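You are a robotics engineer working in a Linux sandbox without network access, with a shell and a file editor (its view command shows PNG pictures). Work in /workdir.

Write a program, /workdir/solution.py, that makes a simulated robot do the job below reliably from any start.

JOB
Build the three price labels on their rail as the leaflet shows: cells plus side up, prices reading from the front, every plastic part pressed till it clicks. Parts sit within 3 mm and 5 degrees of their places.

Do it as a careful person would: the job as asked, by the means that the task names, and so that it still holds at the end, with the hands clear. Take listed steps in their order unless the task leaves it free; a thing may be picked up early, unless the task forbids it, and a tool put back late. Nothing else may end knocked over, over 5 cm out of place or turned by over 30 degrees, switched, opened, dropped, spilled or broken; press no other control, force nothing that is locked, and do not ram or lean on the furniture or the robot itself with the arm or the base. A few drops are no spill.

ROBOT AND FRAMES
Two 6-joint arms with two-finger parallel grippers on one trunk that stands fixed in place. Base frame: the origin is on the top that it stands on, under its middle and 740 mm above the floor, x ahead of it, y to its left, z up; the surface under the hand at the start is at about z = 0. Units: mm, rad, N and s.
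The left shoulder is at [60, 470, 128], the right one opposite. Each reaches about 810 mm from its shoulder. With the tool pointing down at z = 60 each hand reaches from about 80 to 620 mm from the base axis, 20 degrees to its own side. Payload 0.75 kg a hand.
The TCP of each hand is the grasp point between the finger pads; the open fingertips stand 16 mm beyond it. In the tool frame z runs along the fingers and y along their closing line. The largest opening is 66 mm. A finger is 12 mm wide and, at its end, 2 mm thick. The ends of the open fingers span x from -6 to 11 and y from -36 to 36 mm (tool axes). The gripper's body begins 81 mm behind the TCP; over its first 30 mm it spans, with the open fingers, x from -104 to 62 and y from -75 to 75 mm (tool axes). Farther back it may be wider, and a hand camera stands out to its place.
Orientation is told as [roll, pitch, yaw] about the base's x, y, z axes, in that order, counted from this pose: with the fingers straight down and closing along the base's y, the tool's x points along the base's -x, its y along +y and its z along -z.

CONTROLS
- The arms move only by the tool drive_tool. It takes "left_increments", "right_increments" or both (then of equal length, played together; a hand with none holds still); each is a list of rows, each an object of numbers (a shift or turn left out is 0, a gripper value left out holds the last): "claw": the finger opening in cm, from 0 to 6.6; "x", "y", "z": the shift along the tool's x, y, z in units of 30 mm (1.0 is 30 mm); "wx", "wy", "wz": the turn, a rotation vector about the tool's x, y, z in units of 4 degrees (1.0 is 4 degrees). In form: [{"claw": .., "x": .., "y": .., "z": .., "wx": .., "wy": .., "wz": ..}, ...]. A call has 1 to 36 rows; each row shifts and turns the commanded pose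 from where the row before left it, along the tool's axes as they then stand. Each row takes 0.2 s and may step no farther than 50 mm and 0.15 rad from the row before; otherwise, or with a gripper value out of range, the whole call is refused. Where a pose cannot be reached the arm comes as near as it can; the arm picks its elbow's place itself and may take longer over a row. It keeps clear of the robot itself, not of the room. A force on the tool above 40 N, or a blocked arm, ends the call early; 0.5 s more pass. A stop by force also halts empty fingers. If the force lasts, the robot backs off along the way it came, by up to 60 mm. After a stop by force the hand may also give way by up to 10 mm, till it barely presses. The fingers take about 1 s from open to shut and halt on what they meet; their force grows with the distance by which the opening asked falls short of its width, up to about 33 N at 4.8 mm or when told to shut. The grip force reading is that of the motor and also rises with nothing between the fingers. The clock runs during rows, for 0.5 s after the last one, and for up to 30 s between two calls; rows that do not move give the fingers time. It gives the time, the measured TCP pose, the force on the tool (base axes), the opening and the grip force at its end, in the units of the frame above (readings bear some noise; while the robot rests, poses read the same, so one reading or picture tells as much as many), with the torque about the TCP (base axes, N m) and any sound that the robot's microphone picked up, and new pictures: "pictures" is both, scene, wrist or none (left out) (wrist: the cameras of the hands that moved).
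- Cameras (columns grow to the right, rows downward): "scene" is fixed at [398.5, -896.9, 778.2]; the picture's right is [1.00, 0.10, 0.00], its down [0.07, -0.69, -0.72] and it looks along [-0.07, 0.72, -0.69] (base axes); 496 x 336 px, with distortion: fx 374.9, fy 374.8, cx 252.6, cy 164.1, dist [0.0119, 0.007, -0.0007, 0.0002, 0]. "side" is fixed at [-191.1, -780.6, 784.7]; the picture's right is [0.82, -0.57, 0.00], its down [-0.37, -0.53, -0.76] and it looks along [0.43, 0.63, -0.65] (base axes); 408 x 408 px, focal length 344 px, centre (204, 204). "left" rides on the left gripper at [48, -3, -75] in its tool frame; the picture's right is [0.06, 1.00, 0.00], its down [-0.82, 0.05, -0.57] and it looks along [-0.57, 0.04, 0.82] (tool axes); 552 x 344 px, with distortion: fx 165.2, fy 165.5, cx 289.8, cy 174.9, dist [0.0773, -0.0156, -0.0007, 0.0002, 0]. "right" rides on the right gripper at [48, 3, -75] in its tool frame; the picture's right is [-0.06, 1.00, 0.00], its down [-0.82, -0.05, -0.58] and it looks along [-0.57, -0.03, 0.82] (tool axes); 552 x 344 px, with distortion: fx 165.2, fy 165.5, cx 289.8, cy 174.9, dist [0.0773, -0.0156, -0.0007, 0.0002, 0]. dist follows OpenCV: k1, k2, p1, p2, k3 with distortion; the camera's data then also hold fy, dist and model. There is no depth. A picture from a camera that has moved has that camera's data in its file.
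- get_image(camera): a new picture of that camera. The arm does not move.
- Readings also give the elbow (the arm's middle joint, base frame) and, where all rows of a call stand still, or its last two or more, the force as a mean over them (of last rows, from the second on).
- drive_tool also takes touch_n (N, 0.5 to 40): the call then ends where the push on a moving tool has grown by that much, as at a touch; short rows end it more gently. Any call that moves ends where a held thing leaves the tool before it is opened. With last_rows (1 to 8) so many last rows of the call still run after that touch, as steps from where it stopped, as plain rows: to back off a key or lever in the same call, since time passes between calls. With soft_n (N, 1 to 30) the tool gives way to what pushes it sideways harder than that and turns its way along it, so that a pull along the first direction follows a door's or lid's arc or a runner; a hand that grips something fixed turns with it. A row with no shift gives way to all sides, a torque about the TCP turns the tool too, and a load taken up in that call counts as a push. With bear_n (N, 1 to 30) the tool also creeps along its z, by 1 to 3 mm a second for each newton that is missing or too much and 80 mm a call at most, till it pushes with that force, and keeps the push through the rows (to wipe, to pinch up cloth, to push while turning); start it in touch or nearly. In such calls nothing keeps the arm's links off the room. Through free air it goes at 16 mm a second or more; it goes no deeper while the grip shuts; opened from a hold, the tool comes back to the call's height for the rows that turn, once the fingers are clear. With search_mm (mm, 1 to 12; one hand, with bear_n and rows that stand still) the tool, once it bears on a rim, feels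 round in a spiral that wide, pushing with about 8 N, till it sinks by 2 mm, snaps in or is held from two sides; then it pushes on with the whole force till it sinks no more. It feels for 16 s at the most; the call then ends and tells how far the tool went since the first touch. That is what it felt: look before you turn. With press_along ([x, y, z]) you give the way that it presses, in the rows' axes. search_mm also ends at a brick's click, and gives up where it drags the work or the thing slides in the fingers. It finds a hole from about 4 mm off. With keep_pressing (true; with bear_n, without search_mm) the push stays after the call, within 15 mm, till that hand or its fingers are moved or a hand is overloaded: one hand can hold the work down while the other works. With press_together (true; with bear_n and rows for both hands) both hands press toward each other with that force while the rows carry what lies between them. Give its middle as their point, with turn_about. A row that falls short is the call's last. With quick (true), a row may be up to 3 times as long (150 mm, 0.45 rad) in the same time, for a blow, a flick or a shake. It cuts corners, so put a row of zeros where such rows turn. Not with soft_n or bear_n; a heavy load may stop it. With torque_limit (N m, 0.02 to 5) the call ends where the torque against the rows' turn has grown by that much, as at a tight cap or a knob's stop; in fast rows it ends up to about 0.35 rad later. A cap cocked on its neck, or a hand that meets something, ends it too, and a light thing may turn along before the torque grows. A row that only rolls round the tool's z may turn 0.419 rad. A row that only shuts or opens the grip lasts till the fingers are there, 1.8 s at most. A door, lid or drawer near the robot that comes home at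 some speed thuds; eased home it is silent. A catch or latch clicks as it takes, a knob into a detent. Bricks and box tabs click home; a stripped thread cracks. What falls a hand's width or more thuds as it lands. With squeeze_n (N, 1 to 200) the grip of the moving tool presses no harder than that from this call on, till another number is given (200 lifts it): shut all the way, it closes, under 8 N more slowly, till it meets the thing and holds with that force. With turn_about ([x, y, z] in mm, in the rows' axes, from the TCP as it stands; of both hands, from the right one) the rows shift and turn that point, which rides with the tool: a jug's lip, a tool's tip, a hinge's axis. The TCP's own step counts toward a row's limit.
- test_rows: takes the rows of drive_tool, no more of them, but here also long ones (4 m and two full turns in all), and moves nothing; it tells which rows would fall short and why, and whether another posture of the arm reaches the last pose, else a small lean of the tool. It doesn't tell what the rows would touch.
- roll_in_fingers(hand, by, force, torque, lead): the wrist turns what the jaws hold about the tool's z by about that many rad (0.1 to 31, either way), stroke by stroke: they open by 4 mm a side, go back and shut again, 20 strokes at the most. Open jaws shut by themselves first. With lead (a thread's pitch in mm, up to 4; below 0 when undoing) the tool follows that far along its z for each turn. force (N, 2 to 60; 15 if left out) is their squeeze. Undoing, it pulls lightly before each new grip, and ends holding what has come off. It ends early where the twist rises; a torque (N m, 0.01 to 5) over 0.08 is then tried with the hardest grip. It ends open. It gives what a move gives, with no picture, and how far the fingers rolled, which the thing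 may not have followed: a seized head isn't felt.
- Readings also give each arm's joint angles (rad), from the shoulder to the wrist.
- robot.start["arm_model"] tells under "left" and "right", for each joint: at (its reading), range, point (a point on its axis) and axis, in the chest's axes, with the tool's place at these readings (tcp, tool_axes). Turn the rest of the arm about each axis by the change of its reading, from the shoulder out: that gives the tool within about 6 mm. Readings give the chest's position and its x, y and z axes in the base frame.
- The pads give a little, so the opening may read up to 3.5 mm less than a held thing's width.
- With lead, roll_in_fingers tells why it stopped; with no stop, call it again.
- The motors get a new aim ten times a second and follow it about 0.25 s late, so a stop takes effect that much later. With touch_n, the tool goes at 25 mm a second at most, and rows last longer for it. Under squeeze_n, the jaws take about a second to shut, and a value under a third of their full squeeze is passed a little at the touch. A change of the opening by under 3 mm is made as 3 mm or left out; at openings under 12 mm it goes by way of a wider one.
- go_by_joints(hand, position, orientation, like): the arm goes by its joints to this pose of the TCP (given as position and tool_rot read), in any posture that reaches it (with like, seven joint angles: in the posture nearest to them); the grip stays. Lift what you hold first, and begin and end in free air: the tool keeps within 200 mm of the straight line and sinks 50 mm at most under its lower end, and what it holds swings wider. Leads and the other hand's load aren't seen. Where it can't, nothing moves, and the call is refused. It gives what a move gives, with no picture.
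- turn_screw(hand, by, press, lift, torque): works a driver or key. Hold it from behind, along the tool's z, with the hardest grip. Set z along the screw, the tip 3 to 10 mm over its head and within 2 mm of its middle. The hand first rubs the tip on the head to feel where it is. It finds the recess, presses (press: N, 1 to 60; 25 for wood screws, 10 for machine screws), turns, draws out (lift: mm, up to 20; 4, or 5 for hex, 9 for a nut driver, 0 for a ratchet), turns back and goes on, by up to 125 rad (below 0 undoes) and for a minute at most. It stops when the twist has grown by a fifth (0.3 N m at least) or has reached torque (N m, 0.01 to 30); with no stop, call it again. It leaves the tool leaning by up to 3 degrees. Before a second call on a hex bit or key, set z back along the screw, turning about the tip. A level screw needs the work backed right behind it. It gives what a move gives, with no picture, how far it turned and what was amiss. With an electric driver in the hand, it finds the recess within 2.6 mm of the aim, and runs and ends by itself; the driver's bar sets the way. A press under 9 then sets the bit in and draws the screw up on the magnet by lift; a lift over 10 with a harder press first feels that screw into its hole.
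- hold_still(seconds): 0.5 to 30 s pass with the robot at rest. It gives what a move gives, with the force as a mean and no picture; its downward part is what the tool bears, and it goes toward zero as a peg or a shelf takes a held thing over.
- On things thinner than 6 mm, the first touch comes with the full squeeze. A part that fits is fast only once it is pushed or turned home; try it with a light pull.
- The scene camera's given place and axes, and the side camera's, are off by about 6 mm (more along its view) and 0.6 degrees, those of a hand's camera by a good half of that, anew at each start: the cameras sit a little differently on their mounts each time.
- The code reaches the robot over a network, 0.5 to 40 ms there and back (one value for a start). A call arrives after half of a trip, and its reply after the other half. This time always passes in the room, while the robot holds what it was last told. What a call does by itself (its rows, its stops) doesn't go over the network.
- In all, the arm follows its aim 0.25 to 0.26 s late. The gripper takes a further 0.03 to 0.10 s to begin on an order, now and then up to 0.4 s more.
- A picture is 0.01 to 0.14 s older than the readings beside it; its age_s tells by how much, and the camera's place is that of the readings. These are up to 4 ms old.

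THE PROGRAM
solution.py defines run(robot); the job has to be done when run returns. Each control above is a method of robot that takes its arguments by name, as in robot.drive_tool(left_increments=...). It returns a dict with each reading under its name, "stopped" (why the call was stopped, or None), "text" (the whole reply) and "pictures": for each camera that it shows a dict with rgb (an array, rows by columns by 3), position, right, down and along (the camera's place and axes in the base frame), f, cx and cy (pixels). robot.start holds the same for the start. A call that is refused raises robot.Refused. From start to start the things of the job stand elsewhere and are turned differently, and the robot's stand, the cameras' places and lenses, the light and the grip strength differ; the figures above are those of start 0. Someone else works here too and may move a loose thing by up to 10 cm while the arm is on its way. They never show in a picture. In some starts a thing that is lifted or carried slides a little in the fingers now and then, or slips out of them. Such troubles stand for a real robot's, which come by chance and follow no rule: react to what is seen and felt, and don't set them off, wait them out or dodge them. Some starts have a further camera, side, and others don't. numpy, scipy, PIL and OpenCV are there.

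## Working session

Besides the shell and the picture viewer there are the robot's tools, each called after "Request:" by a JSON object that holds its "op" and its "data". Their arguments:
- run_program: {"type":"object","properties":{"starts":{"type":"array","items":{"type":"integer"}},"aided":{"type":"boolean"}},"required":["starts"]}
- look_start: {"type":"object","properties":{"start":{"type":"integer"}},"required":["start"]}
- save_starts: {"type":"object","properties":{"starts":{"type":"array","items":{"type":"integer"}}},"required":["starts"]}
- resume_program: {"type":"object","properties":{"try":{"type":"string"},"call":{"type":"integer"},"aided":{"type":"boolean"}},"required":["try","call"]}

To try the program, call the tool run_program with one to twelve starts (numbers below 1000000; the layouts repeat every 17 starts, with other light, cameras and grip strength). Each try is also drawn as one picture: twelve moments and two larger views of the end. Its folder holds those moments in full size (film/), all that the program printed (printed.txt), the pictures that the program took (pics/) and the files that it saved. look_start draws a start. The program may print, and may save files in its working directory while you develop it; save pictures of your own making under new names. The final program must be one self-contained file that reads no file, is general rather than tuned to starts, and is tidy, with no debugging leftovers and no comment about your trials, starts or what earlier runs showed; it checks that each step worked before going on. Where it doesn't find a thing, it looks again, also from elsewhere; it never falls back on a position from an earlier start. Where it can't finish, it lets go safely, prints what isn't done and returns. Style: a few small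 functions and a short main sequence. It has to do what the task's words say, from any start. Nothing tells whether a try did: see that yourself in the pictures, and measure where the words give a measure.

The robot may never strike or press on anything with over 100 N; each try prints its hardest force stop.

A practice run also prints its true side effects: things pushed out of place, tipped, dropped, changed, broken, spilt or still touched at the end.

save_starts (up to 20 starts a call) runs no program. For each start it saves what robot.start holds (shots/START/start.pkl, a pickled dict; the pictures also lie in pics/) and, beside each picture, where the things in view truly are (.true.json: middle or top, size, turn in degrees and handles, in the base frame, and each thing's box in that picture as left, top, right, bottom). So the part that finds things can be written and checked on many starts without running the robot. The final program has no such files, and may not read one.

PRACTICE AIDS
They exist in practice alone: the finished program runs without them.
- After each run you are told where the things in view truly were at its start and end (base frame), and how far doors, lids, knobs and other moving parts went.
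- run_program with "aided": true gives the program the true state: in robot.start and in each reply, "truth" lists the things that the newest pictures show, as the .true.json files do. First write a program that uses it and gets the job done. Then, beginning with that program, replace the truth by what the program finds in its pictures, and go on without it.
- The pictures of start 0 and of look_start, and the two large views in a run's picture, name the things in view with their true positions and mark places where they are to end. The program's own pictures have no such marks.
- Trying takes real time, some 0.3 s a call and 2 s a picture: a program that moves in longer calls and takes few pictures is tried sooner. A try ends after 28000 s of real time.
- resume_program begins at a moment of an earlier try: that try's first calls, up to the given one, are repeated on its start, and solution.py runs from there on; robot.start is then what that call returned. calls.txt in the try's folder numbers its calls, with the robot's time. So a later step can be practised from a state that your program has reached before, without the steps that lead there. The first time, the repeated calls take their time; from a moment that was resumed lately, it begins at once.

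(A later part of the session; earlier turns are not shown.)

```bash
cd /workdir; cat dev/src/a_geo.py dev/src/b_see.py
```

```text
"""Builds three price labels on their rail, with two arms and their hand cameras.

Places are 4x4 poses in the rail's frame (mm): x across the rail and away from the robot, y along
it to the left, z up from the table. A part's frame is the same, with its origin under its middle.
The tool's frame has its origin between the fingertips.
"""
from collections import namedtuple
from contextlib import suppress
from itertools import product

import cv2
import numpy as np
from numpy.linalg import inv, norm
from scipy import ndimage
from scipy.optimize import least_squares
from scipy.spatial.transform import Rotation


# ---------------------------------------------------------------- poses

def pose(p=(0, 0, 0), r=(0, 0, 0)):
    """The pose with position p and rotation vector r; both may be stacks."""
    p, r = np.broadcast_arrays(np.array(p, float), np.array(r, float))
    T = np.zeros(p.shape[:-1] + (4, 4))
    T[..., :3, :3] = Rotation.from_rotvec(r.reshape(-1, 3).copy()).as_matrix().reshape(p.shape + (3,))
    T[..., :3, 3], T[..., 3, 3] = p, 1
    return T


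def flat(x=0, y=0, z=0, yaw=0):
    return pose((x, y, z), (0, 0, yaw))


def above(T, height):
    return flat(z=height) @ T


def level(T):
    return flat(*T[:3, 3], np.arctan2(T[1, 0], T[0, 0]))


def frame(axes, p=(0, 0, 0)):
    return pose(p, Rotation.from_matrix(np.transpose(axes)).as_rotvec())


def gap(A, B):
    """The shift and the turn from A to B, in A's axes."""
    D = inv(A) @ B
    turn = Rotation.from_matrix(D[..., :3, :3].reshape(-1, 3, 3)).as_rotvec()
    return np.concatenate([D[..., :3, 3], turn.reshape(D.shape[:-2] + (3,))], -1)


def apply(T, points):
    return points @ np.swapaxes(T[..., :3, :3], -1, -2) + T[..., None, :3, 3]


def apart(A, B):
    return norm(A[..., :2, 3] - B[..., :2, 3], axis=-1)


def lattice(*axes):
    return np.stack(np.meshgrid(*axes, indexing='ij'), -1).reshape(-1, len(axes)).astype(float)


# ---------------------------------------------------------------- shapes

Shape = namedtuple('Shape', 'points tangents boxes')
Kind = namedtuple('Kind', 'name colour shape size grip yaws turns skews')


def box(width, length, low, high, x=0, y=0):
    return np.array([[x - width / 2, y - length / 2, low], [x + width / 2, y + length / 2, high]])


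def line(a, b, step=3):
    a, b = np.array(a, float), np.array(b, float)
    n = max(2, int(norm(b - a) / step))
    return np.linspace(a, b, n + 2)[1:-1], np.tile((b - a) / norm(b - a), (n, 1))


def arc(radius, z, y=0, middle=0, span=2 * np.pi, n=16):
    a = middle + span * ((np.arange(n) + 0.5) / n - 0.5)
    return (np.c_[radius * np.cos(a), y + radius * np.sin(a), np.full(n, z)],
            np.c_[-np.sin(a), np.cos(a), np.zeros(n)])


def outline(b, step=3):
    corners = np.unique(lattice(*b.T), axis=0)
    return [line(p, q, step) for p, q in product(corners, corners) if (p <= q).all() and (p < q).sum() == 1]


def shape(boxes, marks=(), step=3):
    """The edges of a solid made of boxes, and those of the marks on it."""
    edges = list(marks)
    for P, T in (edge for b in boxes for edge in outline(b, step)):
        around = [P + 0.05 * d for d in lattice(*[[0] if t else [-1, 1] for t in T[0]])]
        filled = sum(np.any([((b[0] < Q) & (Q < b[1])).all(1) for b in boxes], 0) for Q in around)
        edges.append((P[filled % 2 == 1], T[filled % 2 == 1]))
    return Shape(*map(np.vstack, zip(*edges)), list(boxes))


def assembly(parts):
    """One shape from several that are shifted but not turned."""
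    return Shape(np.vstack([part.points + T[:3, 3] for T, part in parts]),
                 np.vstack([part.tangents for _, part in parts]),
                 [b + T[:3, 3] for T, part in parts for b in part.boxes])


SLOTS = {'blue': 100, 'pink': 0, 'orange': -100}
STRIP_X, BAR_TOP, POST_Y = -36.3, 21.2, 169.1
WELL_Y, BACK_CHANNEL, BACK_FLOOR, BACK_SEAT = 16.5, 6.5, 12.4, 12.9
RAIL = shape([box(79.5, 389.3, 0, 4.4, -5), box(29.5, 360, 4.4, BAR_TOP)]
             + [box(22.4, 7.9, BAR_TOP, 24.9, 0, y) for y in (-150, -50, 50, 150)]
             + [box(18.7, 10.9, BAR_TOP, 28.8, 0, y) for y in (-POST_Y, POST_Y)],
             [e for y in SLOTS.values() for e in outline(box(11, 80, 4.4, 4.4, STRIP_X, y), 4)], 4)
BACK = shape([box(49.5, 89.8, BACK_CHANNEL, BACK_FLOOR)]
             + [box(9, 89.8, 0, BACK_CHANNEL, x) for x in (-20.25, 20.25)]
             + [box(42.7, 5.8, BACK_FLOOR, 17.7, 0, y) for y in (-38.4, 38.4)],
             [arc(5.9, BACK_FLOOR + 0.3, y) for y in (-WELL_Y, WELL_Y)]
             + [arc(r, 16.1, y, a, 1.3, 7) for r, y, a in product((13.6, 15.6), (-WELL_Y, WELL_Y), (-1.57, 1.57))])
DISPLAY = shape([box(49.4, 89.7, 0, 10.5)], outline(box(34.1, 72, 11, 11, 0.3)) + [line((9, -34, 11), (9, 34, 11))])
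CAP = shape([box(29.6, 21, 0, 17)], step=2)
CELL = Shape(*arc(11.82, 5, n=48), [box(16, 16, 0, 5)])

SKEWS = [flat(0, shift, 0, twist) for shift, twist in product((0, -28, 28), (0, -0.3, 0.3))]
BACKS = {c: Kind(c + ' back', c, BACK, (50, 90, BACK_FLOOR), 3, [0], [0, np.pi], SKEWS) for c in SLOTS}
DISPLAYS = {c: Kind(c + ' display', c, DISPLAY, (50, 90, 11), 3, [0, np.pi], [0], SKEWS) for c in SLOTS}
END_CAP = Kind('end cap', 'black', CAP, (30, 22, 17), 6, np.arange(6) * np.pi / 6, [0, np.pi], SKEWS[:3])
COIN_CELL = Kind('cell', 'white', CELL, (24, 24, 5), 0.6, [0], [0], [flat(yaw=i * np.pi / 8) for i in range(-3, 5)])
KINDS = [*BACKS.values(), *DISPLAYS.values(), END_CAP, COIN_CELL]


# ---------------------------------------------------------------- seeing

Fit = namedtuple('Fit', 'pose share count snug info')
GREY = 0.14 + 0.08j
HUES = {'blue': (0.25, 90, 155), 'pink': (0.15, 10, 60), 'red': (0.2, -30, 10), 'orange': (0.25, -85, -35)}


def finger(opening, side):
    """The inner corners of a fingertip, and the edges that run back from them."""
    y = opening / 2 - 0.1
    return np.array([[12.9, y + 19.7, -40], [5, y + 2, 0], [5, y, 0], [-5, y, 0], [-19.4, y + 4, -40]]) * (1, side, 1)


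def pixel_rays(pic):
    K = np.array([[pic['f'], 0, pic['cx']], [0, pic['fy'], pic['cy']], [0, 0, 1]])
    h, w = pic['rgb'].shape[:2]
    xy = cv2.undistortPointsIter(lattice(range(h), range(w))[:, None, ::-1].copy(), K, np.array(pic['dist']),
                                 None, None, (3, 20, 1e-3))
    return np.dstack([xy.reshape(h, w, 2), np.ones((h, w))]).astype(np.float32)


class View:
    """A picture of a hand's camera, sorted by colour, and the place that it was taken from."""

    def __init__(self, hand, pic):
        self.hand, self.pic, self.q, self.opening = hand, pic, hand.q, hand.opening
        self.rgb = pic['rgb'].astype(np.float32)
        self.interpret()

    def interpret(self):
        self.place = self.hand.tool(self.q) @ self.hand.mount
        self.clear = cv2.erode(np.uint8(~self.fingers()), np.ones((5, 5), np.uint8)) > 0
        rgb = cv2.GaussianBlur(self.rgb, (0, 0), 0.6) + 8
        r, g, b = rgb[:150:3, ::3][self.clear[:150:3, ::3]].T
        green = (g > 70) & (r < 0.93 * g) & (r > 0.7 * g) & (b < 1.05 * g)
        if green.sum() > 100:
            self.hand.table = np.median(np.c_[r / g, g / g, b / g][green], 0) * np.median(g[green])
        tone = np.log(rgb / self.hand.table)
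        tint = tone[..., 0] - tone[..., 1] + 1j * (tone[..., 2] - tone[..., 1])
        light, vivid, hue = tone.max(2), abs(tint - GREY), np.angle(tint - GREY, deg=True)
        masks = {name: (light > -0.7) & (vivid > least) & (low < hue) & (hue < high)
                 for name, (least, low, high) in HUES.items()}
        masks.update(black=(light < -0.7) | (light < -0.1) & (vivid < 0.075), white=(light > 0.12) & (vivid < 0.13),
                     table=(abs(light) < 0.7) & (abs(tint + 0.02) < 0.1))
        masks['things'] = np.any([masks[name] for name in ('black', *HUES)], 0)
        self.masks = {name: mask & self.clear for name, mask in masks.items()}

    def fingers(self):
        eye, rays = self.hand.mount[:3, 3], self.hand.rays @ np.float32(self.hand.mount[:3, :3].T)
        covered = False
        for side in (-1, 1):
            back, outer, near, far, rear = finger(self.opening, side)
            knuckle = np.array([[20, side * 50, -60], [20, 0, -60]])
            edges = (back, outer), knuckle, (near, far), (far, rear)
            within = [rays @ np.float32(np.cross(a - eye, b - eye)) * side < 0 for a, b in edges]
            covered = covered | (within[0] | within[1]) & within[2] & within[3]
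        return covered

    def project(self, T, points):
        P = apply(inv(self.place) @ T, points)
        x, y = (P[:, :2] / np.maximum(P[:, 2:], 1e-3)).T
        k1, k2, p1, p2, k3 = self.pic['dist']
        r2 = np.minimum(x * x + y * y, 4.5)
        gain = 1 + r2 * (k1 + r2 * (k2 + r2 * k3))
        u, v = x * gain + 2 * p1 * x * y + p2 * (r2 + 2 * x * x), y * gain + p1 * (r2 + 2 * y * y) + 2 * p2 * x * y
        return np.c_[self.pic['f'] * u + self.pic['cx'], self.pic['fy'] * v + self.pic['cy']]

    def shows(self, mask, T, points):
        """Which of the points fall on the mask."""
        u, v = self.project(T, points).T
        inside = (u > 2) & (v > 2) & (u < mask.shape[1] - 3) & (v < mask.shape[0] - 3)
        inside[inside] = mask[np.int32(v[inside] + 0.5), np.int32(u[inside] + 0.5)]
        return inside

    def share(self, colour, T, points):
        """The share of the points in sight that have this colour."""
        return self.shows(self.masks[colour], T, points).sum() / max(1, self.shows(self.clear, T, points).sum())

    def blobs(self, colour, z):
        """The patches of a colour as rectangles at height z: pose, width and length."""
        for contour in cv2.findContours(np.uint8(self.masks[colour]), cv2.RETR_LIST, cv2.CHAIN_APPROX_NONE)[0]:
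            rays = self.hand.rays[contour[:, 0, 1], contour[:, 0, 0]] @ self.place[:3, :3].T
            if len(rays) > 14 and rays[:, 2].max() < -0.1 and cv2.contourArea(contour, True) < 0:
                xy = self.place[:2, 3] + rays[:, :2] * (z - self.place[2, 3]) / rays[:, 2:]
                centre, size, angle = cv2.minAreaRect(np.float32(xy))
                yield flat(*centre, 0, np.radians(angle + 90 * (size[0] > size[1]))), min(size), max(size)

    def in_sight(self, T, points, solids):
        seen = self.shows(self.clear, T, points)
        for place, solid in solids:
            P, eye = apply(inv(place) @ T, points), (inv(place) @ self.place)[:3, 3]
            for low, high in solid.boxes:
                t = np.sort([(low + 0.05 - P) / (eye - P + 1e-9), (high - 0.05 - P) / (eye - P + 1e-9)], 0)
                seen &= np.maximum(t[0].max(1), 0) > t[1].min(1)
        return seen

    def edges(self, at, normal, reach):
        """Offset and strength of the picture's best edge within reach of each pixel, along its normal."""
        s = np.arange(-reach - 1, reach + 1.01, 0.5)
        profile = 0
        for side in (-1, 0, 1):
            uv = np.float32((at + side * normal[:, ::-1] * (-1, 1))[:, None] + s[:, None] * normal[:, None])
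            profile = profile + cv2.remap(self.rgb, uv, None, cv2.INTER_CUBIC, borderMode=cv2.BORDER_REPLICATE) / 3
        step, fine = (norm(p[:, 2:] - p[:, :-2], axis=2) for p in (profile, np.maximum(profile, 0) ** 1.7))
        s, mid, rows = s[1:-1], step[:, 1:-1], np.arange(len(at))
        peak = (mid >= step[:, :-2]) & (mid > step[:, 2:]) & (mid > 4)
        i = 1 + (peak * np.sqrt(mid) * np.exp(-(s[1:-1] / reach) ** 2)).argmax(1)
        strength = step[rows, i] * peak.any(1)
        i = np.clip(i - 1 + np.argmax([fine[rows, i + k] for k in (-1, 0, 1)], 0), 1, len(s) - 2)
        a, b, c = (fine[rows, i + k] for k in (-1, 0, 1))
        return s[i] + np.clip((a - c) / 4 / np.minimum(a - 2 * b + c, -1e-6), -0.5, 0.5), strength

    def fit(self, model, guess, doubt, reaches=(5, 3, 2, 2), solids=(), start=None):
        """Moves a shape onto the picture's edges; doubt tells how far off the guess may be, axis by axis."""
        T, prior = guess if start is None else start, 1 / np.square(doubt)
        for reach in reaches:
            at = self.project(T, model.points)
            along = self.project(T, model.points + model.tangents * 0.1) - at
            use = self.in_sight(T, model.points, [(T, model), *solids]) & (norm(along, axis=1) > 0.015)
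            if use.sum() < 10:
                return Fit(guess, 0, 0, 0, np.zeros((6, 6)))
            P, normal = model.points[use], along[use, ::-1] * (-1, 1) / norm(along[use], axis=1)[:, None]
            offset, strength = self.edges(at[use], normal, reach)
            slope = np.transpose([((self.project(T, P + d / 100) - at[use]) * normal).sum(1) * 100 for d in np.eye(3)])
            J, miss = np.c_[slope, np.cross(P, slope)], -offset
            for _ in range(3):
                weight = np.minimum(strength / 20, 1) / (1 + (miss / max(0.3, reach / 5)) ** 2)
                info = J.T @ (J * weight[:, None])
                change = np.linalg.solve(info + np.diag(prior), J.T @ (weight * offset) - prior * gap(guess, T))
                miss = J @ change - offset
            T = T @ pose(change[:3], change[3:])
        good = (abs(miss) < 0.8) & (strength > 0)
        return Fit(T, good.mean(), good.sum(), np.mean(good / (1 + (miss / 0.3) ** 2)), info)

    def best_fit(self, model, guess, doubt, tries=6, reaches=(8, 5, 3, 2, 2), solids=()):
        jolts = np.random.default_rng(0).normal(0, 0.7, (tries, 6)) * doubt * (np.arange(tries) > 0)[:, None]
        return max((self.fit(model, guess, doubt, reaches, solids, guess @ pose(j[:3], j[3:])) for j in jolts),
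                   key=lambda f: f.count * f.share)

    def track(self, model, guesses, doubt):
        """The snuggest fit from several guesses; those farther from the first count less."""
        fits = [self.best_fit(model, guess, doubt, 3, (6, 4, 3, 2, 1.5)) for guess in guesses]
        return max(fits, key=lambda fit: fit.snug - norm(gap(guesses[0], fit.pose) * (2, 2, 1, 50, 50, 50)) / 300)

    def rails(self):
        """The rail, roughly, from its three colour strips."""
        strips = [[T[:2, 3] for T, width, length in self.blobs(c, 4) if 4 < width < 20 and 55 < length < 105]
                  for c in SLOTS]
        for left, middle, right in product(*strips):
            d = left - right
            if 160 < norm(d) < 240 and norm((left + right) / 2 - middle) < 12:
                yield flat(*middle, 0, np.arctan2(-d[0], d[1])) @ flat(-STRIP_X)

    def shows_plus(self, T):
        """Whether a cell's face has a dark mark with four like arms, or, from afar, nothing but a dark middle."""
        grey = self.rgb.mean(2) + 1
        middle, arms, rim = (ndimage.map_coordinates(grey, self.project(T, arc(r, 5, n=48)[0]).T[::-1], order=1, cval=1)
                             for r in (1, 4.5, 8.5))
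        face = np.median(rim)
        two, four = abs(np.fft.fft(arms / face / 48)[[2, 4]])
        return middle.mean() < 0.88 * face and two < 0.022 + four / 4 and (four > 0.06 or rim.min() > 0.8 * face)

    def looks_like(self, kind, T):
        """Whether a fitted part has the colours of its kind."""
        def share(colour, xs, ys):
            return self.share(colour, T, lattice(xs, ys, kind.size[2:]))

        if kind.shape is CELL:
            return self.shows_plus(T)
        if kind.shape is CAP:
            return share('black', (-10, 0, 10), (-7, 0, 7)) > 0.7
        along = range(-32, 33, 4)
        if share(kind.colour, (-21, 21), along) < 0.6:
            return False
        if kind.shape is BACK:
            return share(kind.colour, (-12, 12), (-33, 0, 33)) > 0.6
        return (share(kind.colour, (-12, -6, 0), along) < 0.2
                and share('red', (12, 15), along) > share('red', (-12, -15), along) + 0.15)

    def stands_alone(self, kind, T):
        """Whether a fitted part is mostly in sight, with other colours round it."""
        width, length, height = kind.size
        ring = np.vstack([P for P, _ in outline(box(width + 14, length + 14, 0, 0), 5)])
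        ring = ring[self.in_sight(T, ring, [(T, kind.shape)])]
        return (self.shows(self.clear, T, kind.shape.points).mean() > 0.75
                and self.share(kind.colour, T, ring) < 0.25
                and (kind.shape is not CAP or self.share('table', T, ring) > 0.5))

    def find(self, kind, heights=(0,), tilt=0.005):
        """The parts of a kind that lie in this picture, at one of these heights."""
        width, length, height = kind.size
        for blob in zip(*[self.blobs(kind.colour, z + height * 0.7) for z in heights]):
            fits = []
            for z, (T, across, along) in zip(heights, blob):
                if 0.75 * width < across + 5 < width + 35 and 0.6 * length < along < length + 30:
                    far = norm(T[:3, 3] - self.place[:3, 3])
                    doubt, reach = (4, 4, 2, tilt, tilt, 0.15), 2 + 600 / far
                    T = flat(*T[:2, 3]) if kind.shape is CELL else T
                    fits += [self.fit(kind.shape, T @ flat(0, 0, z, yaw), doubt, (reach, reach, 3, 2, 1.5))
                             for yaw in kind.yaws]
            fits.sort(key=lambda fit: -fit.snug)
            yield from [fit for fit in fits if fit.snug > 0.8 * fits[0].snug and fit.share > 0.55
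                        and self.looks_like(kind, fit.pose) and self.stands_alone(kind, fit.pose)][:1]
```

```bash
cd /workdir; cat dev/src/c_hand.py dev/src/d_bench.py
```

```text
# ---------------------------------------------------------------- the arms

TIPS = flat(4, 0, 16)
DOWN = frame([(-1, 0, 0), (0, 1, 0), (0, 0, -1)])
WRIST, REACH, ELBOW_BENT = np.array([[-4, 0, -216]]), 588, 0.35
SAG, PLAY = np.array([0, -18, -8, 0, 0, 0]) / 1e3, np.array([5.5, 11, 7, 1.5, 1.5, 4]) / 1e3
LEARNING, STIFFNESS = np.array([0.1, 0.5, 0.5, 0.1, 0.15, 0.1]), np.array([43, 265, 227, 50, 40, 10]) * 1e3
LEVER, SIDEWAYS, BEARING = np.array([1, 1, 1, 200, 200, 200]), [0, 1, 5], 0.013


class Trouble(Exception):
    """A step did not work."""


class Hand:
    """An arm with its gripper and camera. Its model is corrected from every view of the rail."""

    def __init__(self, robot, side):
        self.robot, self.side, self.sign = robot, side, 1 if side == 'left' else -1
        model, chest = robot.start['arm_model'][side], robot.start['chest position']
        self.zero, self.limits, point, axis = (np.delete(model[k], 2, 0) for k in ('at', 'range', 'point', 'axis'))
        self.twists, self.limits[2, 0] = np.zeros((6, 4, 4)), ELBOW_BENT
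        for twist, p, a in zip(self.twists, point + chest, axis / norm(axis, axis=1)[:, None]):
            twist[:3] = np.c_[np.cross(np.eye(3), a), np.cross(p, a)]
        self.shoulder, self.home = point[1] + chest, frame(model['tool_axes'], np.add(model['tcp'], chest))
        self.errors, self.sightings, self.fix = np.zeros(13), [], np.eye(4)
        self.clicked, self.load, self.hold = False, None, None
        self.note(robot.start)
        self.aim, self.sag = self.q, SAG
        pic = robot.start['pictures'][side]
        self.mount = inv(self.tool(self.q)) @ frame([pic['right'], pic['down'], pic['along']], pic['position'])
        self.rays, self.table = pixel_rays(pic), np.median(pic['rgb'][:100], (0, 1)) + 8

    def tcp(self, q):
        """The pose that the robot reads at these joint angles, in its base frame."""
        a = (q - self.zero)[..., None, None]
        turns = np.eye(4) + np.sin(a) * self.twists + (1 - np.cos(a)) * (self.twists @ self.twists)
        T = self.home
        for i in range(5, -1, -1):
            T = turns[..., i, :, :] @ T
        return T

    def base(self, errors=None):
        x, y, yaw = (self.errors if errors is None else errors)[:3]
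        return flat(x, y, 0, yaw)

    def tool(self, q, errors=None):
        """Where the fingertips truly are. The errors: the base's place, joint offsets, flex, camera turn."""
        e = self.errors if errors is None else errors
        load = np.sin(q[..., 1:2] + q[..., 2:3] * (0, 0, 1, 0, 0, 0)) * np.r_[0, e[8:10], 0, 0, 0]
        T = self.base(e) @ self.tcp(q + np.r_[0, e[3:8]] + load) @ TIPS @ pose(r=e[10:])
        return self.fix @ T if errors is None else T

    def jacobian(self, q, model):
        T = model(q[..., None, :] + np.eye(7, 6, -1) * 1e-5)
        return T[..., 0, :, :], np.swapaxes(gap(T[..., :1, :, :], T[..., 1:, :, :]), -1, -2) / 1e-5

    def solve(self, goal, q=None):
        """The joint angles for a pose, or a stack of them, and how far they miss it."""
        fresh = q is None
        if fresh:
            way = (inv(self.base()) @ goal)[..., :3, 3] - self.shoulder
            q = np.zeros(way.shape[:-1] + (6,)) + (0, 0.2, 1.4, 0, 1.5, 0)
            q[..., 0] = -self.sign * np.arctan2(way[..., 1], way[..., 0])
            q[..., 5] = gap(self.tool(q), goal)[..., 5] * np.sign(self.jacobian(self.q, self.tcp)[1][5, 5])
        for _ in range(25):
            T, J = self.jacobian(q, self.tool)
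            miss, J = gap(T, goal) * LEVER, J * LEVER[:, None]
            if abs(miss).max() < 0.02:
                break
            Jt = np.swapaxes(J, -1, -2)
            step = np.linalg.solve(Jt @ J + 30 * np.eye(6), Jt @ miss[..., None])[..., 0]
            q = q + step / np.maximum(1, abs(step).max(-1, keepdims=True) / 0.4)
            q[..., :5] = np.clip(q[..., :5], *self.limits[:5].T)
        if fresh:
            q[..., 5] = (q[..., 5] + np.pi) % (2 * np.pi) - np.pi
        return q, norm(miss, axis=-1)

    def note(self, reply):
        """Takes in a reply; the joint readings are coarse and are refined by the position reading."""
        self.reply, self.opening = reply, reply[self.side + '_grip_width']
        self.clicked |= any(sound in reply.get('heard', '') for sound in ('snap', 'click'))
        q = np.delete(reply[self.side + '_joint angles'], 2)
        T, J = self.jacobian(q, self.tcp)
        self.q = q + np.linalg.pinv(J[:3]) @ gap(T, pose(reply[self.side + '_position']))[:3]

    def calibrate_mount(self, views):
        """Places the camera against the fingertips, which all its pictures show."""
        view = View(self, dict(views[0].pic, rgb=np.percentile([v.rgb for v in views], 75, axis=0)))
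        view.place, view.clear = self.mount, np.ones_like(view.clear)
        tips = shape([], [line(*finger(self.opening, side)[i:i + 2], 1.5) for side in (-1, 1) for i in (0, 2, 3)])
        found = view.best_fit(tips, np.eye(4), (4, 4, 4, 1e-4, 1e-4, 1e-4), 8, (14, 10, 6, 3, 2))
        self.mount = inv(found.pose) @ self.mount
        return found.share > 0.7

    def calibrate(self, view, rail):
        """Learns from a fit of the rail, and makes the model true for this very place."""
        if not self.sightings:
            self.errors[:3] = gap(rail.pose, self.base())[[0, 1, 5]]
        true = inv(rail.pose) @ view.place @ inv(self.mount)
        nudge = np.eye(6) * 1e-5
        carry = gap(true, pose(nudge[:, :3], nudge[:, 3:]) @ true).T / 1e-5
        spread = carry @ inv(rail.info + np.eye(6) * 1e-3) @ carry.T + np.diag(0.4 / LEVER) ** 2
        self.sightings.append((view.q, true, inv(np.linalg.cholesky(spread))))
        q, tools, weights = map(np.array, zip(*self.sightings))
        usual = np.r_[1e3, 1e3, 10, 0.01, 0.01, 0.04, 0.04, 0.04, 0.008, 0.008, 0.005, 0.005, 0.005]
        self.errors = least_squares(
            lambda e: np.r_[(weights @ gap(tools, self.tool(q, e))[..., None]).ravel(), e / usual],
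            self.errors, method='lm', x_scale='jac').x
        self.fix = true @ inv(self.tool(view.q, self.errors))
        view.place = true @ self.mount

    def here(self):
        return self.tool(self.q)

    def look(self):
        return View(self, self.drive([self.aim], pictures='wrist')['pictures'][self.side])

    def reset_aim(self):
        """Sets the robot's aim outright, since rows only tell steps from it."""
        self.aim = self.q + self.sag
        T = self.tcp(self.aim) @ DOWN
        angles = Rotation.from_matrix(T[:3, :3]).as_euler('xyz')
        with suppress(self.robot.Refused):
            self.note(self.robot.go_by_joints(hand=self.side, position=T[:3, 3].tolist(), orientation=angles.tolist(),
                                              like=self.reply[self.side + '_joint angles']))

    def rows(self, aims):
        T = self.tcp(np.array([self.aim, *aims]))
        steps = gap(T[:-1], T[1:]) / np.repeat([30, np.radians(4)], 3)
        return [dict(zip(('x', 'y', 'z', 'wx', 'wy', 'wz'), step.tolist())) for step in steps]

    def can_follow(self, path):
        return 'short' not in self.robot.test_rows(**{self.side + '_increments': self.rows(path + self.sag)})['text']

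    def has_room(self, path):
        """Whether the arm can go down at the end of a path with some room to spare on all sides."""
        around = self.in_reach(pose(lattice((-5, 5), (-5, 5), (55, 30, 3))) @ self.tool(path[-1]))
        return self.can_follow(np.vstack([path[1::2], self.solve(around, np.tile(path[-1], (12, 1)))[0]]))

    def drive(self, aims, claw=None, **options):
        """Plays joint aims as rows, and returns the reply."""
        for i in range(0, len(aims), 36):
            rows = [row if claw is None else dict(row, claw=claw) for row in self.rows(aims[i:i + 36])]
            try:
                self.note(self.robot.drive_tool(**{self.side + '_increments': rows}, **options))
                why = self.reply['stopped'] or 'out of reach' in self.reply['text'] and 'the arm fell short'
            except self.robot.Refused as refusal:
                why = refusal
            if why:
                self.reset_aim()
                raise Trouble(why)
            self.aim = aims[i:i + 36][-1]
        return self.reply

    def grip(self, opening):
        self.drive([self.aim] * 7, min(opening, 66) / 10)

    def follow(self, path, stride=30):
        """Goes along joint angles. While a joint moves, its aim leads it by what friction and weight take."""
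        path = np.array([self.q, *path])
        T = self.tcp(path)
        steps = gap(T[:-1], T[1:])
        cost = np.r_[0, np.cumsum(np.maximum(norm(steps[:, :3], axis=1) / stride, norm(steps[:, 3:], axis=1) / 0.1))]
        marks = np.linspace(0, cost[-1], 2 + int(cost[-1]))
        aims, way, last = [], np.zeros(6), self.q
        for q in np.array([np.interp(marks[1:], cost, angles) for angles in path.T]).T:
            moves = abs(q - last) > 8e-4
            way[moves] = np.sign(q - last)[moves]
            aims += [] if aims else [last + self.sag + way * PLAY]
            last = np.where(moves, q, last)
            aims.append(last + self.sag + way * PLAY)
        self.drive(aims + [aims[-1], last + self.sag])
        self.sag = np.clip(self.sag + LEARNING * (last - self.q) * (way != 0), SAG - 0.025, SAG + 0.025)

    def straight(self, goal, stride=10):
        here = self.here()
        step = gap(here, goal) * np.linspace(0, 1, 9)[1:, None]
        self.follow(self.solve(here @ pose(step[:, :3], step[:, 3:]), np.tile(self.q, (8, 1)))[0], stride)

    def rise(self, height):
        self.straight(self.in_reach(above(self.here(), height)))

    def error(self, goal):
        """What is left to go and how each joint moves the tool, both in the rail's axes."""
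        T, J = self.jacobian(self.q, self.tool)
        to_world = np.kron(np.eye(2), T[:3, :3])
        return to_world @ gap(T, goal), to_world @ J

    def settle(self, goal, within=0.8):
        """Goes to a pose close by. The last bit is left to the wrist, whose joints stick least."""
        for _ in range(12):
            miss, J = self.error(goal)
            if norm(miss[:2]) > 2.5 or abs(miss[2]) > 1 or norm(miss[3:5]) > 0.02:
                self.straight(goal)
            elif norm(miss[:2]) > within or abs(miss[5]) > 0.008:
                turn = np.r_[0, 0, 0, np.linalg.solve(J[SIDEWAYS, 3:], miss[SIDEWAYS])]
                aim = self.q + turn + self.sag
                self.drive([aim + (0, 0, 0, 0, 0, 0.008), aim + PLAY * np.clip(turn / 0.003, -1, 1)])
            else:
                return
            if norm(self.reply[self.side + '_force']) > 15:
                break
        if norm(self.error(goal)[0][:3]) > 3:
            raise Trouble('something is in the way')

    def lower(self, goal, within, patience):
        """Feels its way down: the shoulder bears lightly while the wrist steers. Returns the height left."""
        stalls = 0
        for _ in range(40):
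            miss, J = self.error(goal)
            if -miss[2] < within or stalls > patience:
                break
            step = (1.5 if norm(miss[:2]) < 1 else 0.5) / -J[2, 1]
            moving = self.q[1] + self.sag[1] + PLAY[1]
            aim = self.aim + np.r_[0, 0, 0, np.linalg.solve(J[SIDEWAYS, 3:], (miss - J[:, 1] * step)[SIDEWAYS]) / 2]
            aim[1] = np.clip(aim[1] + step, moving - 0.003, moving + BEARING)
            stalls = stalls + 1 if aim[1] == moving + BEARING else 0
            self.drive([aim] * 2)
        return -self.error(goal)[0][2]

    def slide(self, goal):
        """Pushes sideways toward a pose, softly, by the wrist, while the shoulder bears lightly."""
        miss, J = self.error(goal)
        aim = self.aim + np.r_[0, 0, 0, np.linalg.solve(J[SIDEWAYS, 3:], miss[SIDEWAYS])]
        aim[1] = self.q[1] + self.sag[1] + PLAY[1] + BEARING / 3
        self.drive(np.linspace(self.aim, aim, 7)[1:])

    def press(self, most):
        """Presses straight down, ever harder, till there is a click or this force."""
        start, give = self.aim, -self.error(self.here())[1][2] / STIFFNESS
        for force in range(3, most + 1, 3):
            if self.clicked or norm(self.reply[self.side + '_force']) > 34:
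                break
            self.drive([start + give * force] * 3)
        return self.clicked

    def relax(self):
        self.drive(np.linspace(self.aim, self.q + self.sag, 5)[1:])

    def in_reach(self, T):
        """The poses drawn toward the shoulder as far as the arm's length demands."""
        arm = self.arm(T)
        most = np.sqrt(REACH ** 2 - arm[..., 2:] ** 2)
        return pose(arm * (1, 1, 0) * np.minimum(0, most / norm(arm[..., :2], axis=-1, keepdims=True) - 1)) @ T

    def arm(self, T):
        """The way from the shoulder to the wrist."""
        return apply(T, WRIST)[..., 0, :] - apply(self.base(), self.shoulder[None])[0]

    def route(self, goal, height=0, bulge=0):
        """Poses that go up to a height, across in a bow and down to the goal, and joint angles close to them."""
        t = np.r_[np.zeros(3), np.linspace(0, 1, 24), np.ones(3)][:, None]
        q = self.q + t * (self.solve(goal)[0] - self.q)
        T = self.tool(q)
        spin = np.diff(np.unwrap(np.arctan2(T[:, 1, 1], T[:, 0, 1]))).sum()
        lean = gap(T[0], flat(yaw=-spin) @ goal)[3:]
        T[:, :3, :3] = (pose(r=t * (0, 0, spin)) @ T[0] @ pose(r=t * lean))[:, :3, :3]
        low = T[[0, -1], 2, 3]
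        T[:, 2, 3] = np.interp(np.arange(30), (0, 3, 26, 29), (low[0], *np.maximum(low, height), low[1]))
        out = self.arm(T)[:, :2]
        T[:, :2, 3] += bulge * np.sin(np.pi * t) * out / norm(out, axis=1, keepdims=True)
        return np.array([*self.in_reach(T[:-1]), goal]), np.clip(q, *self.limits.T)


# ---------------------------------------------------------------- the table

SURVEY = np.array([(330, 450, 250, 0, -0.25, 0), (300, 450, 250, 0, 0.1, 0), (220, 450, 250, 0, 0.35, 0),
                   (150, 260, 200, 0, 0.1, 0), (190, 170, 250, -0.2, 0.25, 0), (260, 120, 250, -0.3, 0, 0),
                   (360, 140, 250, -0.2, -0.3, 0)])
ROOM, VOXEL = (np.arange(-480, 481, 12), np.arange(-900, 901, 12), np.arange(0, 270, 22)), np.array([12, 12, 22])
BODY = np.vstack([lattice((-108, -25, 58), (-75, 0, 75), [-97]), lattice([0], (-55, 55), [-45]),
                  lattice((-45, 45), (-33, 33), [5])])
CORE = np.array([(0, -25, -77), (0, 25, -77), (-25, 0, -200)])
FOOTPRINT = lattice(range(-40, 41, 16), range(-50, 51, 20), [0])
LEANS = np.arange(-3, 4) * 0.15
WORLD = np.eye(4)


def grasp(kind, turn, lean):
    """The tool in a part's frame: closing across it, turned about the upright, leaning along it."""
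    return flat(0, 0, kind.grip + 5 * abs(np.sin(lean)), np.pi / 2 + turn) @ DOWN @ pose(r=(0, lean, 0))


def sample(grid, points):
    return ndimage.map_coordinates(grid, np.moveaxis((points - lattice(*[r[:1] for r in ROOM])) / VOXEL, -1, 0),
                                   order=1, mode='nearest')


class Bench:
    """What is known of the table: where parts lie, what is built, and where there is free room."""

    def __init__(self, robot):
        self.hands = [Hand(robot, side) for side in ('left', 'right')]
        self.leads, self.built, self.surveys = {kind.name: [] for kind in KINDS}, [(WORLD, RAIL)], 0
        self.free = np.zeros([len(r) for r in ROOM], bool)
        self.seen, self.clutter = self.free.copy(), self.free * 0.0
        self.active, self.close_view, self.tried = None, None, []

    # ---- looking

    def align(self, view, cover=()):
        """Corrects the arm's model by the rail and what is built on it, if the picture shows them well."""
        hand, work, fits = view.hand, assembly(self.built), []
        if hand.sightings:
            fits.append(view.best_fit(work, WORLD, (2, 2, 2, 0.008, 0.008, 0.008), 3, solids=cover))
        if not (fits and fits[0].share > 0.75):
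            fits += [view.best_fit(work, T, (8, 8, 12, 0.05, 0.05, 0.02), 10, (12, 8, 5, 3, 2, 2), cover)
                     for T in view.rails()]
        rail = max(fits, key=lambda fit: fit.count, default=None)
        view.railfit = rail; view.work = work  # dbg
        if rail and rail.count > 120 and rail.share > 0.62:
            hand.calibrate(view, rail)
            view.aligned = True  # dbg

    def look(self, hand, cover=()):
        view = hand.look()
        self.align(view, cover)
        return view

    def map_room(self, views):
        """Room is free where the table was seen through it; clutter is what stands up from the rest."""
        for view in views:
            self.free |= view.shows(view.masks['table'], WORLD, lattice(*ROOM)).reshape(self.free.shape)
            self.seen |= view.shows(view.clear, WORLD, lattice(*ROOM)).reshape(self.free.shape)
        solid = self.seen & ~self.free
        solid[np.ix_(abs(ROOM[0] + 5) < 60, abs(ROOM[1]) < 210)] = False
        for i in range(1, solid.shape[2]):
            solid[..., i] = ndimage.binary_dilation(solid[..., i - 1]) & ~self.free[..., i]
        solid[..., :2] = solid[..., 2:3]
        self.clutter = ndimage.gaussian_filter(solid * 1.0, (1.2, 1.2, 0.5))

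    def loose(self, view, kind, heights, tilt=0.005):
        """The parts in a picture that are not yet built in."""
        return [fit for fit in view.find(kind, heights, tilt)
                if min(norm(hand.arm(fit.pose @ DOWN)) for hand in self.hands) < REACH + 150
                and not any(solid is kind.shape and apart(T, fit.pose) < 15 for T, solid in self.built)]

    def note(self, kind, gone, found=()):
        """Puts the parts just found in place of what was known about their places and a former one."""
        self.leads[kind.name] = [*found, *(T for T in self.leads[kind.name]
                                           if all(apart(T, U) > 22 for U in (gone, *found)))]

    def gather(self, views):
        """Notes the parts that were seen well, or several times."""
        for kind in KINDS:
            fits = [fit for view in views for fit in self.loose(view, kind, [0, 16][:1 + (kind is COIN_CELL)])]
            self.leads[kind.name] = leads = []
            for fit in sorted(fits, key=lambda fit: -fit.count * fit.share ** 3):
                support = sum(other.share - 0.5 for other in fits if apart(fit.pose, other.pose) < 20)
                if support > 0.27 and all(apart(fit.pose, T) > 25 for T in leads):
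                    leads.append(fit.pose)

    def scan(self, hand):
        """Pictures of one side of the table, each time from other places."""
        views, rng = [], np.random.default_rng(self.surveys)
        for place in SURVEY:
            if self.surveys:
                place = place + rng.uniform(-1, 1, 6) * (40, 60, 20, 0.1, 0.1, 0.9) - (0, 0, 40, 0, 0, 0)
            place = place * (1, hand.sign, 1, hand.sign, 1, 1)
            with suppress(Trouble):
                self.travel(hand, hand.base() @ pose(place[:3], place[3:]) @ DOWN, 240)
                views.append(hand.look())
        if not hand.sightings and hand.calibrate_mount(views):
            for view in views:
                view.interpret()
                self.align(view)
                hand.fix = WORLD
            for y, yaw in ((80, 0), (120, -1.5)) if hand.sightings else ():
                self.travel(hand, hand.in_reach(flat(-20, hand.sign * y, 100, hand.sign * yaw) @ DOWN), 100)
                views.append(self.look(hand))
        return views

    def survey(self):
        views = [view for hand in self.hands for view in self.scan(hand)]
        self.surveys += 1
        if not all(hand.sightings for hand in self.hands):
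            raise Trouble('the rail was not found')
        for view in views:
            view.hand.fix = WORLD
            view.interpret()
        self.map_room(views)
        self.gather(views)
        print('SURVEY', {k: [np.round(T[:3, 3]).tolist() for T in v] for k, v in self.leads.items() if v})  # dbg
        checkpoint(self.hands[0].robot, self, 'survey%d' % self.surveys)  # dbg

    # ---- planning

    def danger(self, T):
        return sample(self.clutter, apply(T, BODY)).sum(-1)

    def crowding(self, kind, part, T):
        """How much of the room that the fingertips need round a low part is taken, as last seen from close by."""
        if self.close_view is None or part[2, 3] > 9:
            return 0
        pads = lattice((-6, 0, 6), np.outer((-1, 1), kind.size[0] / 2 + np.array([4, 7, 10])).ravel(), [0])
        return self.close_view.share('things', T, pads)

    def strain(self, hand, T):
        """The cost of tool poses: the arm stretched, the wrist rolled far, the hand near the robot or a thing."""
        arm, core = hand.arm(T), apply(inv(hand.base()) @ T, CORE)[..., :2]
        reach = norm(arm + (0, 0, 15), axis=-1)
        square = (arm[..., 0] * T[..., 1, 1] - arm[..., 1] * T[..., 0, 1]) / norm(arm[..., :2], axis=-1)
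        room = np.minimum(norm(core - hand.shoulder[:2], axis=-1) - 161, norm(core, axis=-1) - 90).min(-1)
        return (np.interp(reach, (150, 230, 560, REACH, REACH + 1), (3, 0, 0, 1, 100))
                + np.interp(square, (-0.97, -0.9, 1), (100, 0.6, 0))
                + np.interp(room, (-16, -15, 10, 25), (100, 25, 1.5, 0)) + self.danger(T))

    def way(self, hand, goal, least=0):
        """The joint angles along the safest, lowest route that the arm can follow."""
        if self.active is not hand:
            self.park()
        routes = [(height / 25 + abs(bulge) / 50, *hand.route(goal, max(least, height), bulge))
                  for height in (60, 120, 200) for bulge in (0, -60, -130, 60)]
        for _, poses, q in sorted(routes, key=lambda route: route[0] + self.danger(route[1]).sum())[:6]:
            path, miss = hand.solve(poses, q)
            if miss.max() < 2 and hand.can_follow(path):
                return path

    def spots(self):
        """Free places on the table where a part can be set down."""
        x, y, yaw = lattice(range(-260, 200, 20), range(-300, 301, 25), np.arange(12) * np.pi / 6).T
        places = pose(np.c_[x, y, 0 * x], np.outer(yaw, (0, 0, 1)))
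        taken = [apart(places, T) < 90 for leads in self.leads.values() for T in leads]
        return places[(sample(self.free * 1.0, apply(places, FOOTPRINT)).min(-1) > 0.9) & ~np.any(taken, 0)]

    def can_work(self, hand, goal):
        path = self.way(hand, goal)
        return path is not None and hand.has_room(path)

    def pick_cost(self, kind, T, hand, hold, k):
        """The cost of taking a part with its k-th skew: off its middle, or askew. A cell can be taken any way round."""
        shift, twist = abs(gap(WORLD, kind.skews[k])[[1, 5]])
        tool = T @ kind.skews[k] @ hold
        return (self.strain(hand, tool) + 15 * self.crowding(kind, T, tool)
                + shift / 9 + twist * (0.6 if kind is COIN_CELL else 16))

    def plan(self, kind, T, seat):
        """The hand, skew and hold for a part, and its seat, or else a spot from which the seat can be reached."""
        turns = np.arange(4) * np.pi / 2 if kind is END_CAP else (0, np.pi)
        grips = [(hand, turn, lean, grasp(kind, turn, lean)) for hand, turn, lean in product(self.hands, turns, LEANS)]
        seats = [seat @ flat(yaw=turn) for turn in kind.turns]
        places, ends = np.array([*seats, *self.spots()]), np.s_[:len(seats)]
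        put = np.array([self.strain(hand, places @ hold) + 16 * lean ** 2 + 2 * abs(lean) for hand, _, lean, hold in grips])
        pick = np.array([[self.pick_cost(kind, T, hand, hold, k) + 2 * self.tried.count((i, k))
                          for k in range(len(kind.skews))] for i, (hand, *_, hold) in enumerate(grips)])
        crosswise = np.array([abs(np.sin(turn)) > 0.5 for _, turn, *_ in grips])
        put[crosswise, ends] = 100
        onward = (put + put[:, ends].min(1, keepdims=True)).min(0) + 5 + apart(places, T) / 400
        onward[apart(places, T) < 40], onward[ends] = 100, 0
        total = pick[:, :, None] + (put + onward)[:, None]
        if kind is not COIN_CELL:
            total[:, 1:, ends] = 100
        for _ in range(40):
            i, k, j = np.unravel_index(total.argmin(), total.shape)
            hand, *_, hold = grips[i]
            if total[i, k, j] >= 100:
                break
            if not self.can_work(hand, T @ kind.skews[k] @ hold):
                total[i, k] = 100
            elif not self.can_work(hand, places[j] @ hold):
                total[i, :, apart(places, places[j]) < 30] = 100
            else:
                print('  plan', kind.name, hand.side, np.round(grips[i][1:3], 2), gap(WORLD, kind.skews[k])[[1, 5]], 'seat' if j < len(seats) else places[j][:2, 3], round(total[i, k, j], 1))  # dbg
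                self.tried.append((i, k))
                return hand, kind.skews[k], hold, places[j]
        raise Trouble('it is out of reach')

    # ---- moving

    def travel(self, hand, goal, least=0):
        hand.fix = WORLD
        hand.reset_aim()
        path = self.way(hand, goal, least)
        if path is None:
            raise Trouble('there is no clear way')
        self.active = hand
        hand.follow(path)

    def park(self):
        if self.active:
            with suppress(Trouble):
                self.travel(self.active, self.active.base() @ flat(250, self.active.sign * 470, 250) @ DOWN, 240)
        self.active = None
```

```bash
cd /workdir; cat dev/src/e_job.py
```

```text
# ---------------------------------------------------------------- the job

RESTS = 0, 16


def nearest_turn(kind, T, like):
    """Of the poses that a part shows alike, the one most like the given one."""
    if kind is COIN_CELL:
        return flat(*T[:3, 3])
    return min((T @ flat(yaw=turn) for turn in kind.turns), key=lambda U: abs(gap(like, U)[5]))


def sight(bench, hand, kind, lead):
    """Sees a part where it was last seen, or else notes where such parts lie now."""
    view = bench.close_view = bench.look(hand)
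    guess = level(lead)
    guess[2, 3] = min(RESTS + (lead[2, 3],), key=lambda z: max(abs(z - lead[2, 3]), 4))
    fit = view.track(kind.shape, [guess @ flat(y=shift) for shift in (0, -9, 9)], (3, 3, 0.6, 0.01, 0.01, 0.04))
    if fit.share > 0.72 and view.looks_like(kind, fit.pose):
        found = [fit.pose]
    else:
        print('  untracked', fmt(lead, fit.pose), round(fit.share, 2), view.looks_like(kind, fit.pose))  # dbg
        found = [fit.pose for fit in bench.loose(view, kind, (*RESTS, 27), 0.1) if apart(fit.pose, lead) < 160]
    found = [nearest_turn(kind, T, lead) for T in found]
    bench.note(kind, lead, found)
    trace('sight', view, kind, found, lead, fit)  # dbg
    for T in found:
        if apart(T, lead) < 20 and abs(gap(lead, T)[5]) < 0.2:
            return T
    raise Trouble('it is not as it was last seen')


def check_hold(bench, hand):
    """Sees how the part sits in the fingers now; it may have slid down. A cell has no room for that."""
    kind, held = hand.load, hand.here() @ inv(hand.hold)
    view = bench.look(hand, [(held, kind.shape)])
    doubt = abs(np.array([(3, 0.4, 2 if kind.size[1] > 50 else 0.3), (0.01, 0.06, 0.01)]) @ hand.hold[:3, :3].T)
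    drops = [0] if kind is COIN_CELL else range(0, 11, 2)
    fit = view.track(kind.shape, [above(held, -drop) for drop in drops], doubt.ravel())
    trace('hold', view, hand.load, [fit.pose], held, fit)  # dbg
    if hand.opening < 15 or fit.share < 0.5:
        raise Trouble('it is not held well')
    hand.hold = inv(fit.pose) @ hand.here()


def grab(hand, kind, T, hold):
    """Feels its way down round a part, grips it and lifts it."""
    hand.grip(kind.size[0] + 16)
    hand.settle(above(T @ hold, 6))
    if hand.lower(T @ hold, 0.3, 0) > 2.5:
        hand.relax()
        hand.rise(30)
        raise Trouble('the fingers do not get down beside it')
    print('  down', fmt(T @ hold, hand.here()), hand.reply[hand.side + '_force'])  # dbg
    hand.grip(0)
    hand.load, hand.hold = kind, inv(T) @ hand.here()
    hand.hold = pose(-hand.hold[:3, 1] * (hand.hold[:3, 1] @ hand.hold[:3, 3])) @ hand.hold
    hand.rise(40)


def take(bench, kind, seat):
    """Picks up a part. Returns the hand, and the place that the part is to go to."""
    if not bench.leads[kind.name]:
        bench.survey()
    if not bench.leads[kind.name]:
        raise Trouble('it was not found')
    T = max(bench.leads[kind.name], key=lambda T: T[1, 3])
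    bench.note(kind, T)
    hand, skew, hold, goal = bench.plan(kind, T, seat)
    crowding = bench.crowding(kind, T, T @ skew @ hold)
    bench.travel(hand, hand.in_reach(above(T @ skew @ hold, 60)))
    T = sight(bench, hand, kind, T)
    if bench.crowding(kind, T, T @ skew @ hold) > crowding + 0.2:
        raise Trouble('there is no room for the fingers')
    hand.straight(hand.in_reach(above(T @ skew @ hold, 24)))
    T = sight(bench, hand, kind, T)
    grab(hand, kind, T @ flat(yaw=gap(WORLD, skew)[5]), flat(y=skew[1, 3]) @ hold)
    bench.note(kind, T)
    check_hold(bench, hand)
    return hand, goal


def let_go(hand):
    hand.relax()
    hand.grip(66)
    hand.load = None
    hand.rise(45)


def set_down(bench, hand, spot):
    """Puts the held part down gently."""
    bench.travel(hand, hand.in_reach(above(spot @ hand.hold, 30)))
    hand.straight(above(spot @ hand.hold, 14))
    hand.lower(spot @ hand.hold, -12, 0)
    bench.note(hand.load, spot, [spot])
    let_go(hand)


def line_up(bench, hand, place):
    """Brings the held part right over a place."""
    check_hold(bench, hand)
    hand.settle(above(place @ hand.hold, 11))
    check_hold(bench, hand)
    hand.settle(above(place @ hand.hold, 10), 0.6)


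def lay_in(bench, hand, seat):
    """Puts a cell's low edge in its well, slides it to the wall and presses the high edge down."""
    entry = seat @ pose((0, -1.5 * hand.sign, 2), (-0.17 * hand.sign, 0, 0))
    line_up(bench, hand, entry)
    left = hand.lower(entry @ hand.hold, 1, 0)
    print('  lowered', round(left, 1), fmt(seat, hand.here() @ inv(hand.hold)), hand.reply[hand.side + '_force'])  # dbg
    if left > 2.4:
        return False
    heights = []
    for push in (7, 8, 9, 10):
        hand.relax()
        hand.slide(flat(y=push * hand.sign) @ entry @ hand.hold)
        hand.press(12)
        print('  pressed', fmt(seat, hand.here() @ inv(hand.hold)), hand.reply[hand.side + '_force'])  # dbg
        heights.append(gap(seat, hand.here() @ inv(hand.hold))[2])
        if len(heights) > 1 and heights[-1] < min(2, min(heights) + 0.5):
            return True
    return False


def snap_on(bench, hand, seat):
    """Feels a plastic part onto its seat and presses it till it clicks."""
    line_up(bench, hand, seat)
    left = hand.lower(seat @ hand.hold, 2.8, 2)
    print('  lowered', round(left, 1), fmt(seat, hand.here() @ inv(hand.hold)), hand.reply[hand.side + '_force'])  # dbg
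    home = left < 4.5 and hand.press(33) or hand.clicked
    print('  pressed', home, fmt(seat, hand.here() @ inv(hand.hold)), hand.reply[hand.side + '_force'])  # dbg
    return home


def insert(bench, hand, seat):
    """Puts the held part in its seat, trying a little to each side if it catches, and lets go."""
    bench.travel(hand, hand.in_reach(above(seat @ hand.hold, 28)))
    hand.clicked = False
    for shift in 0, 0, 1.2, -1.2:
        if (lay_in if hand.load is COIN_CELL else snap_on)(bench, hand, flat(y=shift) @ seat):
            return let_go(hand)
        hand.relax()
        hand.rise(25)
    raise Trouble('it does not go in')


def check_seat(bench, hand, kind, seat):
    """Sees that the part sits in its place."""
    tilt = 0.2 if kind is COIN_CELL else 0.02
    for _ in range(2):
        view = bench.look(hand, [(seat, kind.shape)])
        fit = view.best_fit(kind.shape, seat, (1.5, 1.5, 0.7, tilt, tilt, 0.02), 3, (5, 3, 2, 2))
        trace('seat', view, kind, [fit.pose], seat, fit); truth(hand, kind, seat)  # dbg
        off = abs(gap(seat, fit.pose))
        if fit.share > 0.5 and off[:3].max() < 2 and off[3:].max() < 0.058 and view.looks_like(kind, fit.pose):
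            return
        hand.rise(15)
    bench.note(kind, seat, [seat])
    raise Trouble('it does not sit right')


def recover(bench):
    """Puts down what the hand still holds, or else notes where it was lost, and opens the hand."""
    hand = bench.active
    if hand and hand.load and hand.opening > 15:
        spots = bench.spots()
        best = spots[np.argsort(bench.strain(hand, spots @ hand.hold) + apart(spots, hand.here()) / 100)[:60:6]]
        with suppress(Trouble, StopIteration):
            set_down(bench, hand, next(spot for spot in best if bench.can_work(hand, spot @ hand.hold)))
    with suppress(Trouble):
        if hand and hand.load:
            bench.leads[hand.load.name].append(flat(*hand.here()[:2, 3]))
            if hand.opening > 15:
                hand.lower(above(hand.here(), -60), 0, 0)
            let_go(hand)
        elif hand and hand.opening < 60:
            hand.rise(30)
            hand.grip(66)


def install(bench, kind, seat):
    """Brings a part to its seat, by way of the table if need be. Returns whether that worked."""
    bench.tried = []
    for _ in range(12):
        try:
            hand, goal = take(bench, kind, seat)
            if apart(goal, seat) > 1:
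                set_down(bench, hand, goal)
                continue
            insert(bench, hand, goal)
            check_seat(bench, hand, kind, goal)
            bench.built.append((seat, kind.shape))
            return True
        except Trouble as why:
            print(f'{kind.name}: {why}')
            recover(bench)
    return False


def steps():
    backs = {colour: flat(0, y, BAR_TOP - BACK_CHANNEL) for colour, y in SLOTS.items()}
    return ([(BACKS[colour], T) for colour, T in backs.items()]
            + [(COIN_CELL, T @ flat(0, y, BACK_SEAT)) for T in backs.values() for y in (WELL_Y, -WELL_Y)]
            + [(DISPLAYS[colour], above(T, BACK_SEAT)) for colour, T in backs.items()]
            + [(END_CAP, flat(0, y, BAR_TOP)) for y in (POST_Y, -POST_Y)])


def run(robot):
    bench, todo = Bench(robot), steps()
    bench, todo = getattr(robot, 'bench', None) or bench, todo[getattr(robot, 'step', 0):]  # dbg
    for bench.active in bench.hands:
        if bench.surveys: break  # dbg
        bench.park()
    while todo and install(bench, *todo[0]):
        todo.pop(0)
        checkpoint(robot, bench, 's%d' % (14 - len(todo)))  # dbg
    bench.park()
    for kind, seat in todo:
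        print(f'Not done: {kind.name} at {seat[1, 3]:.0f} mm along the rail')
```

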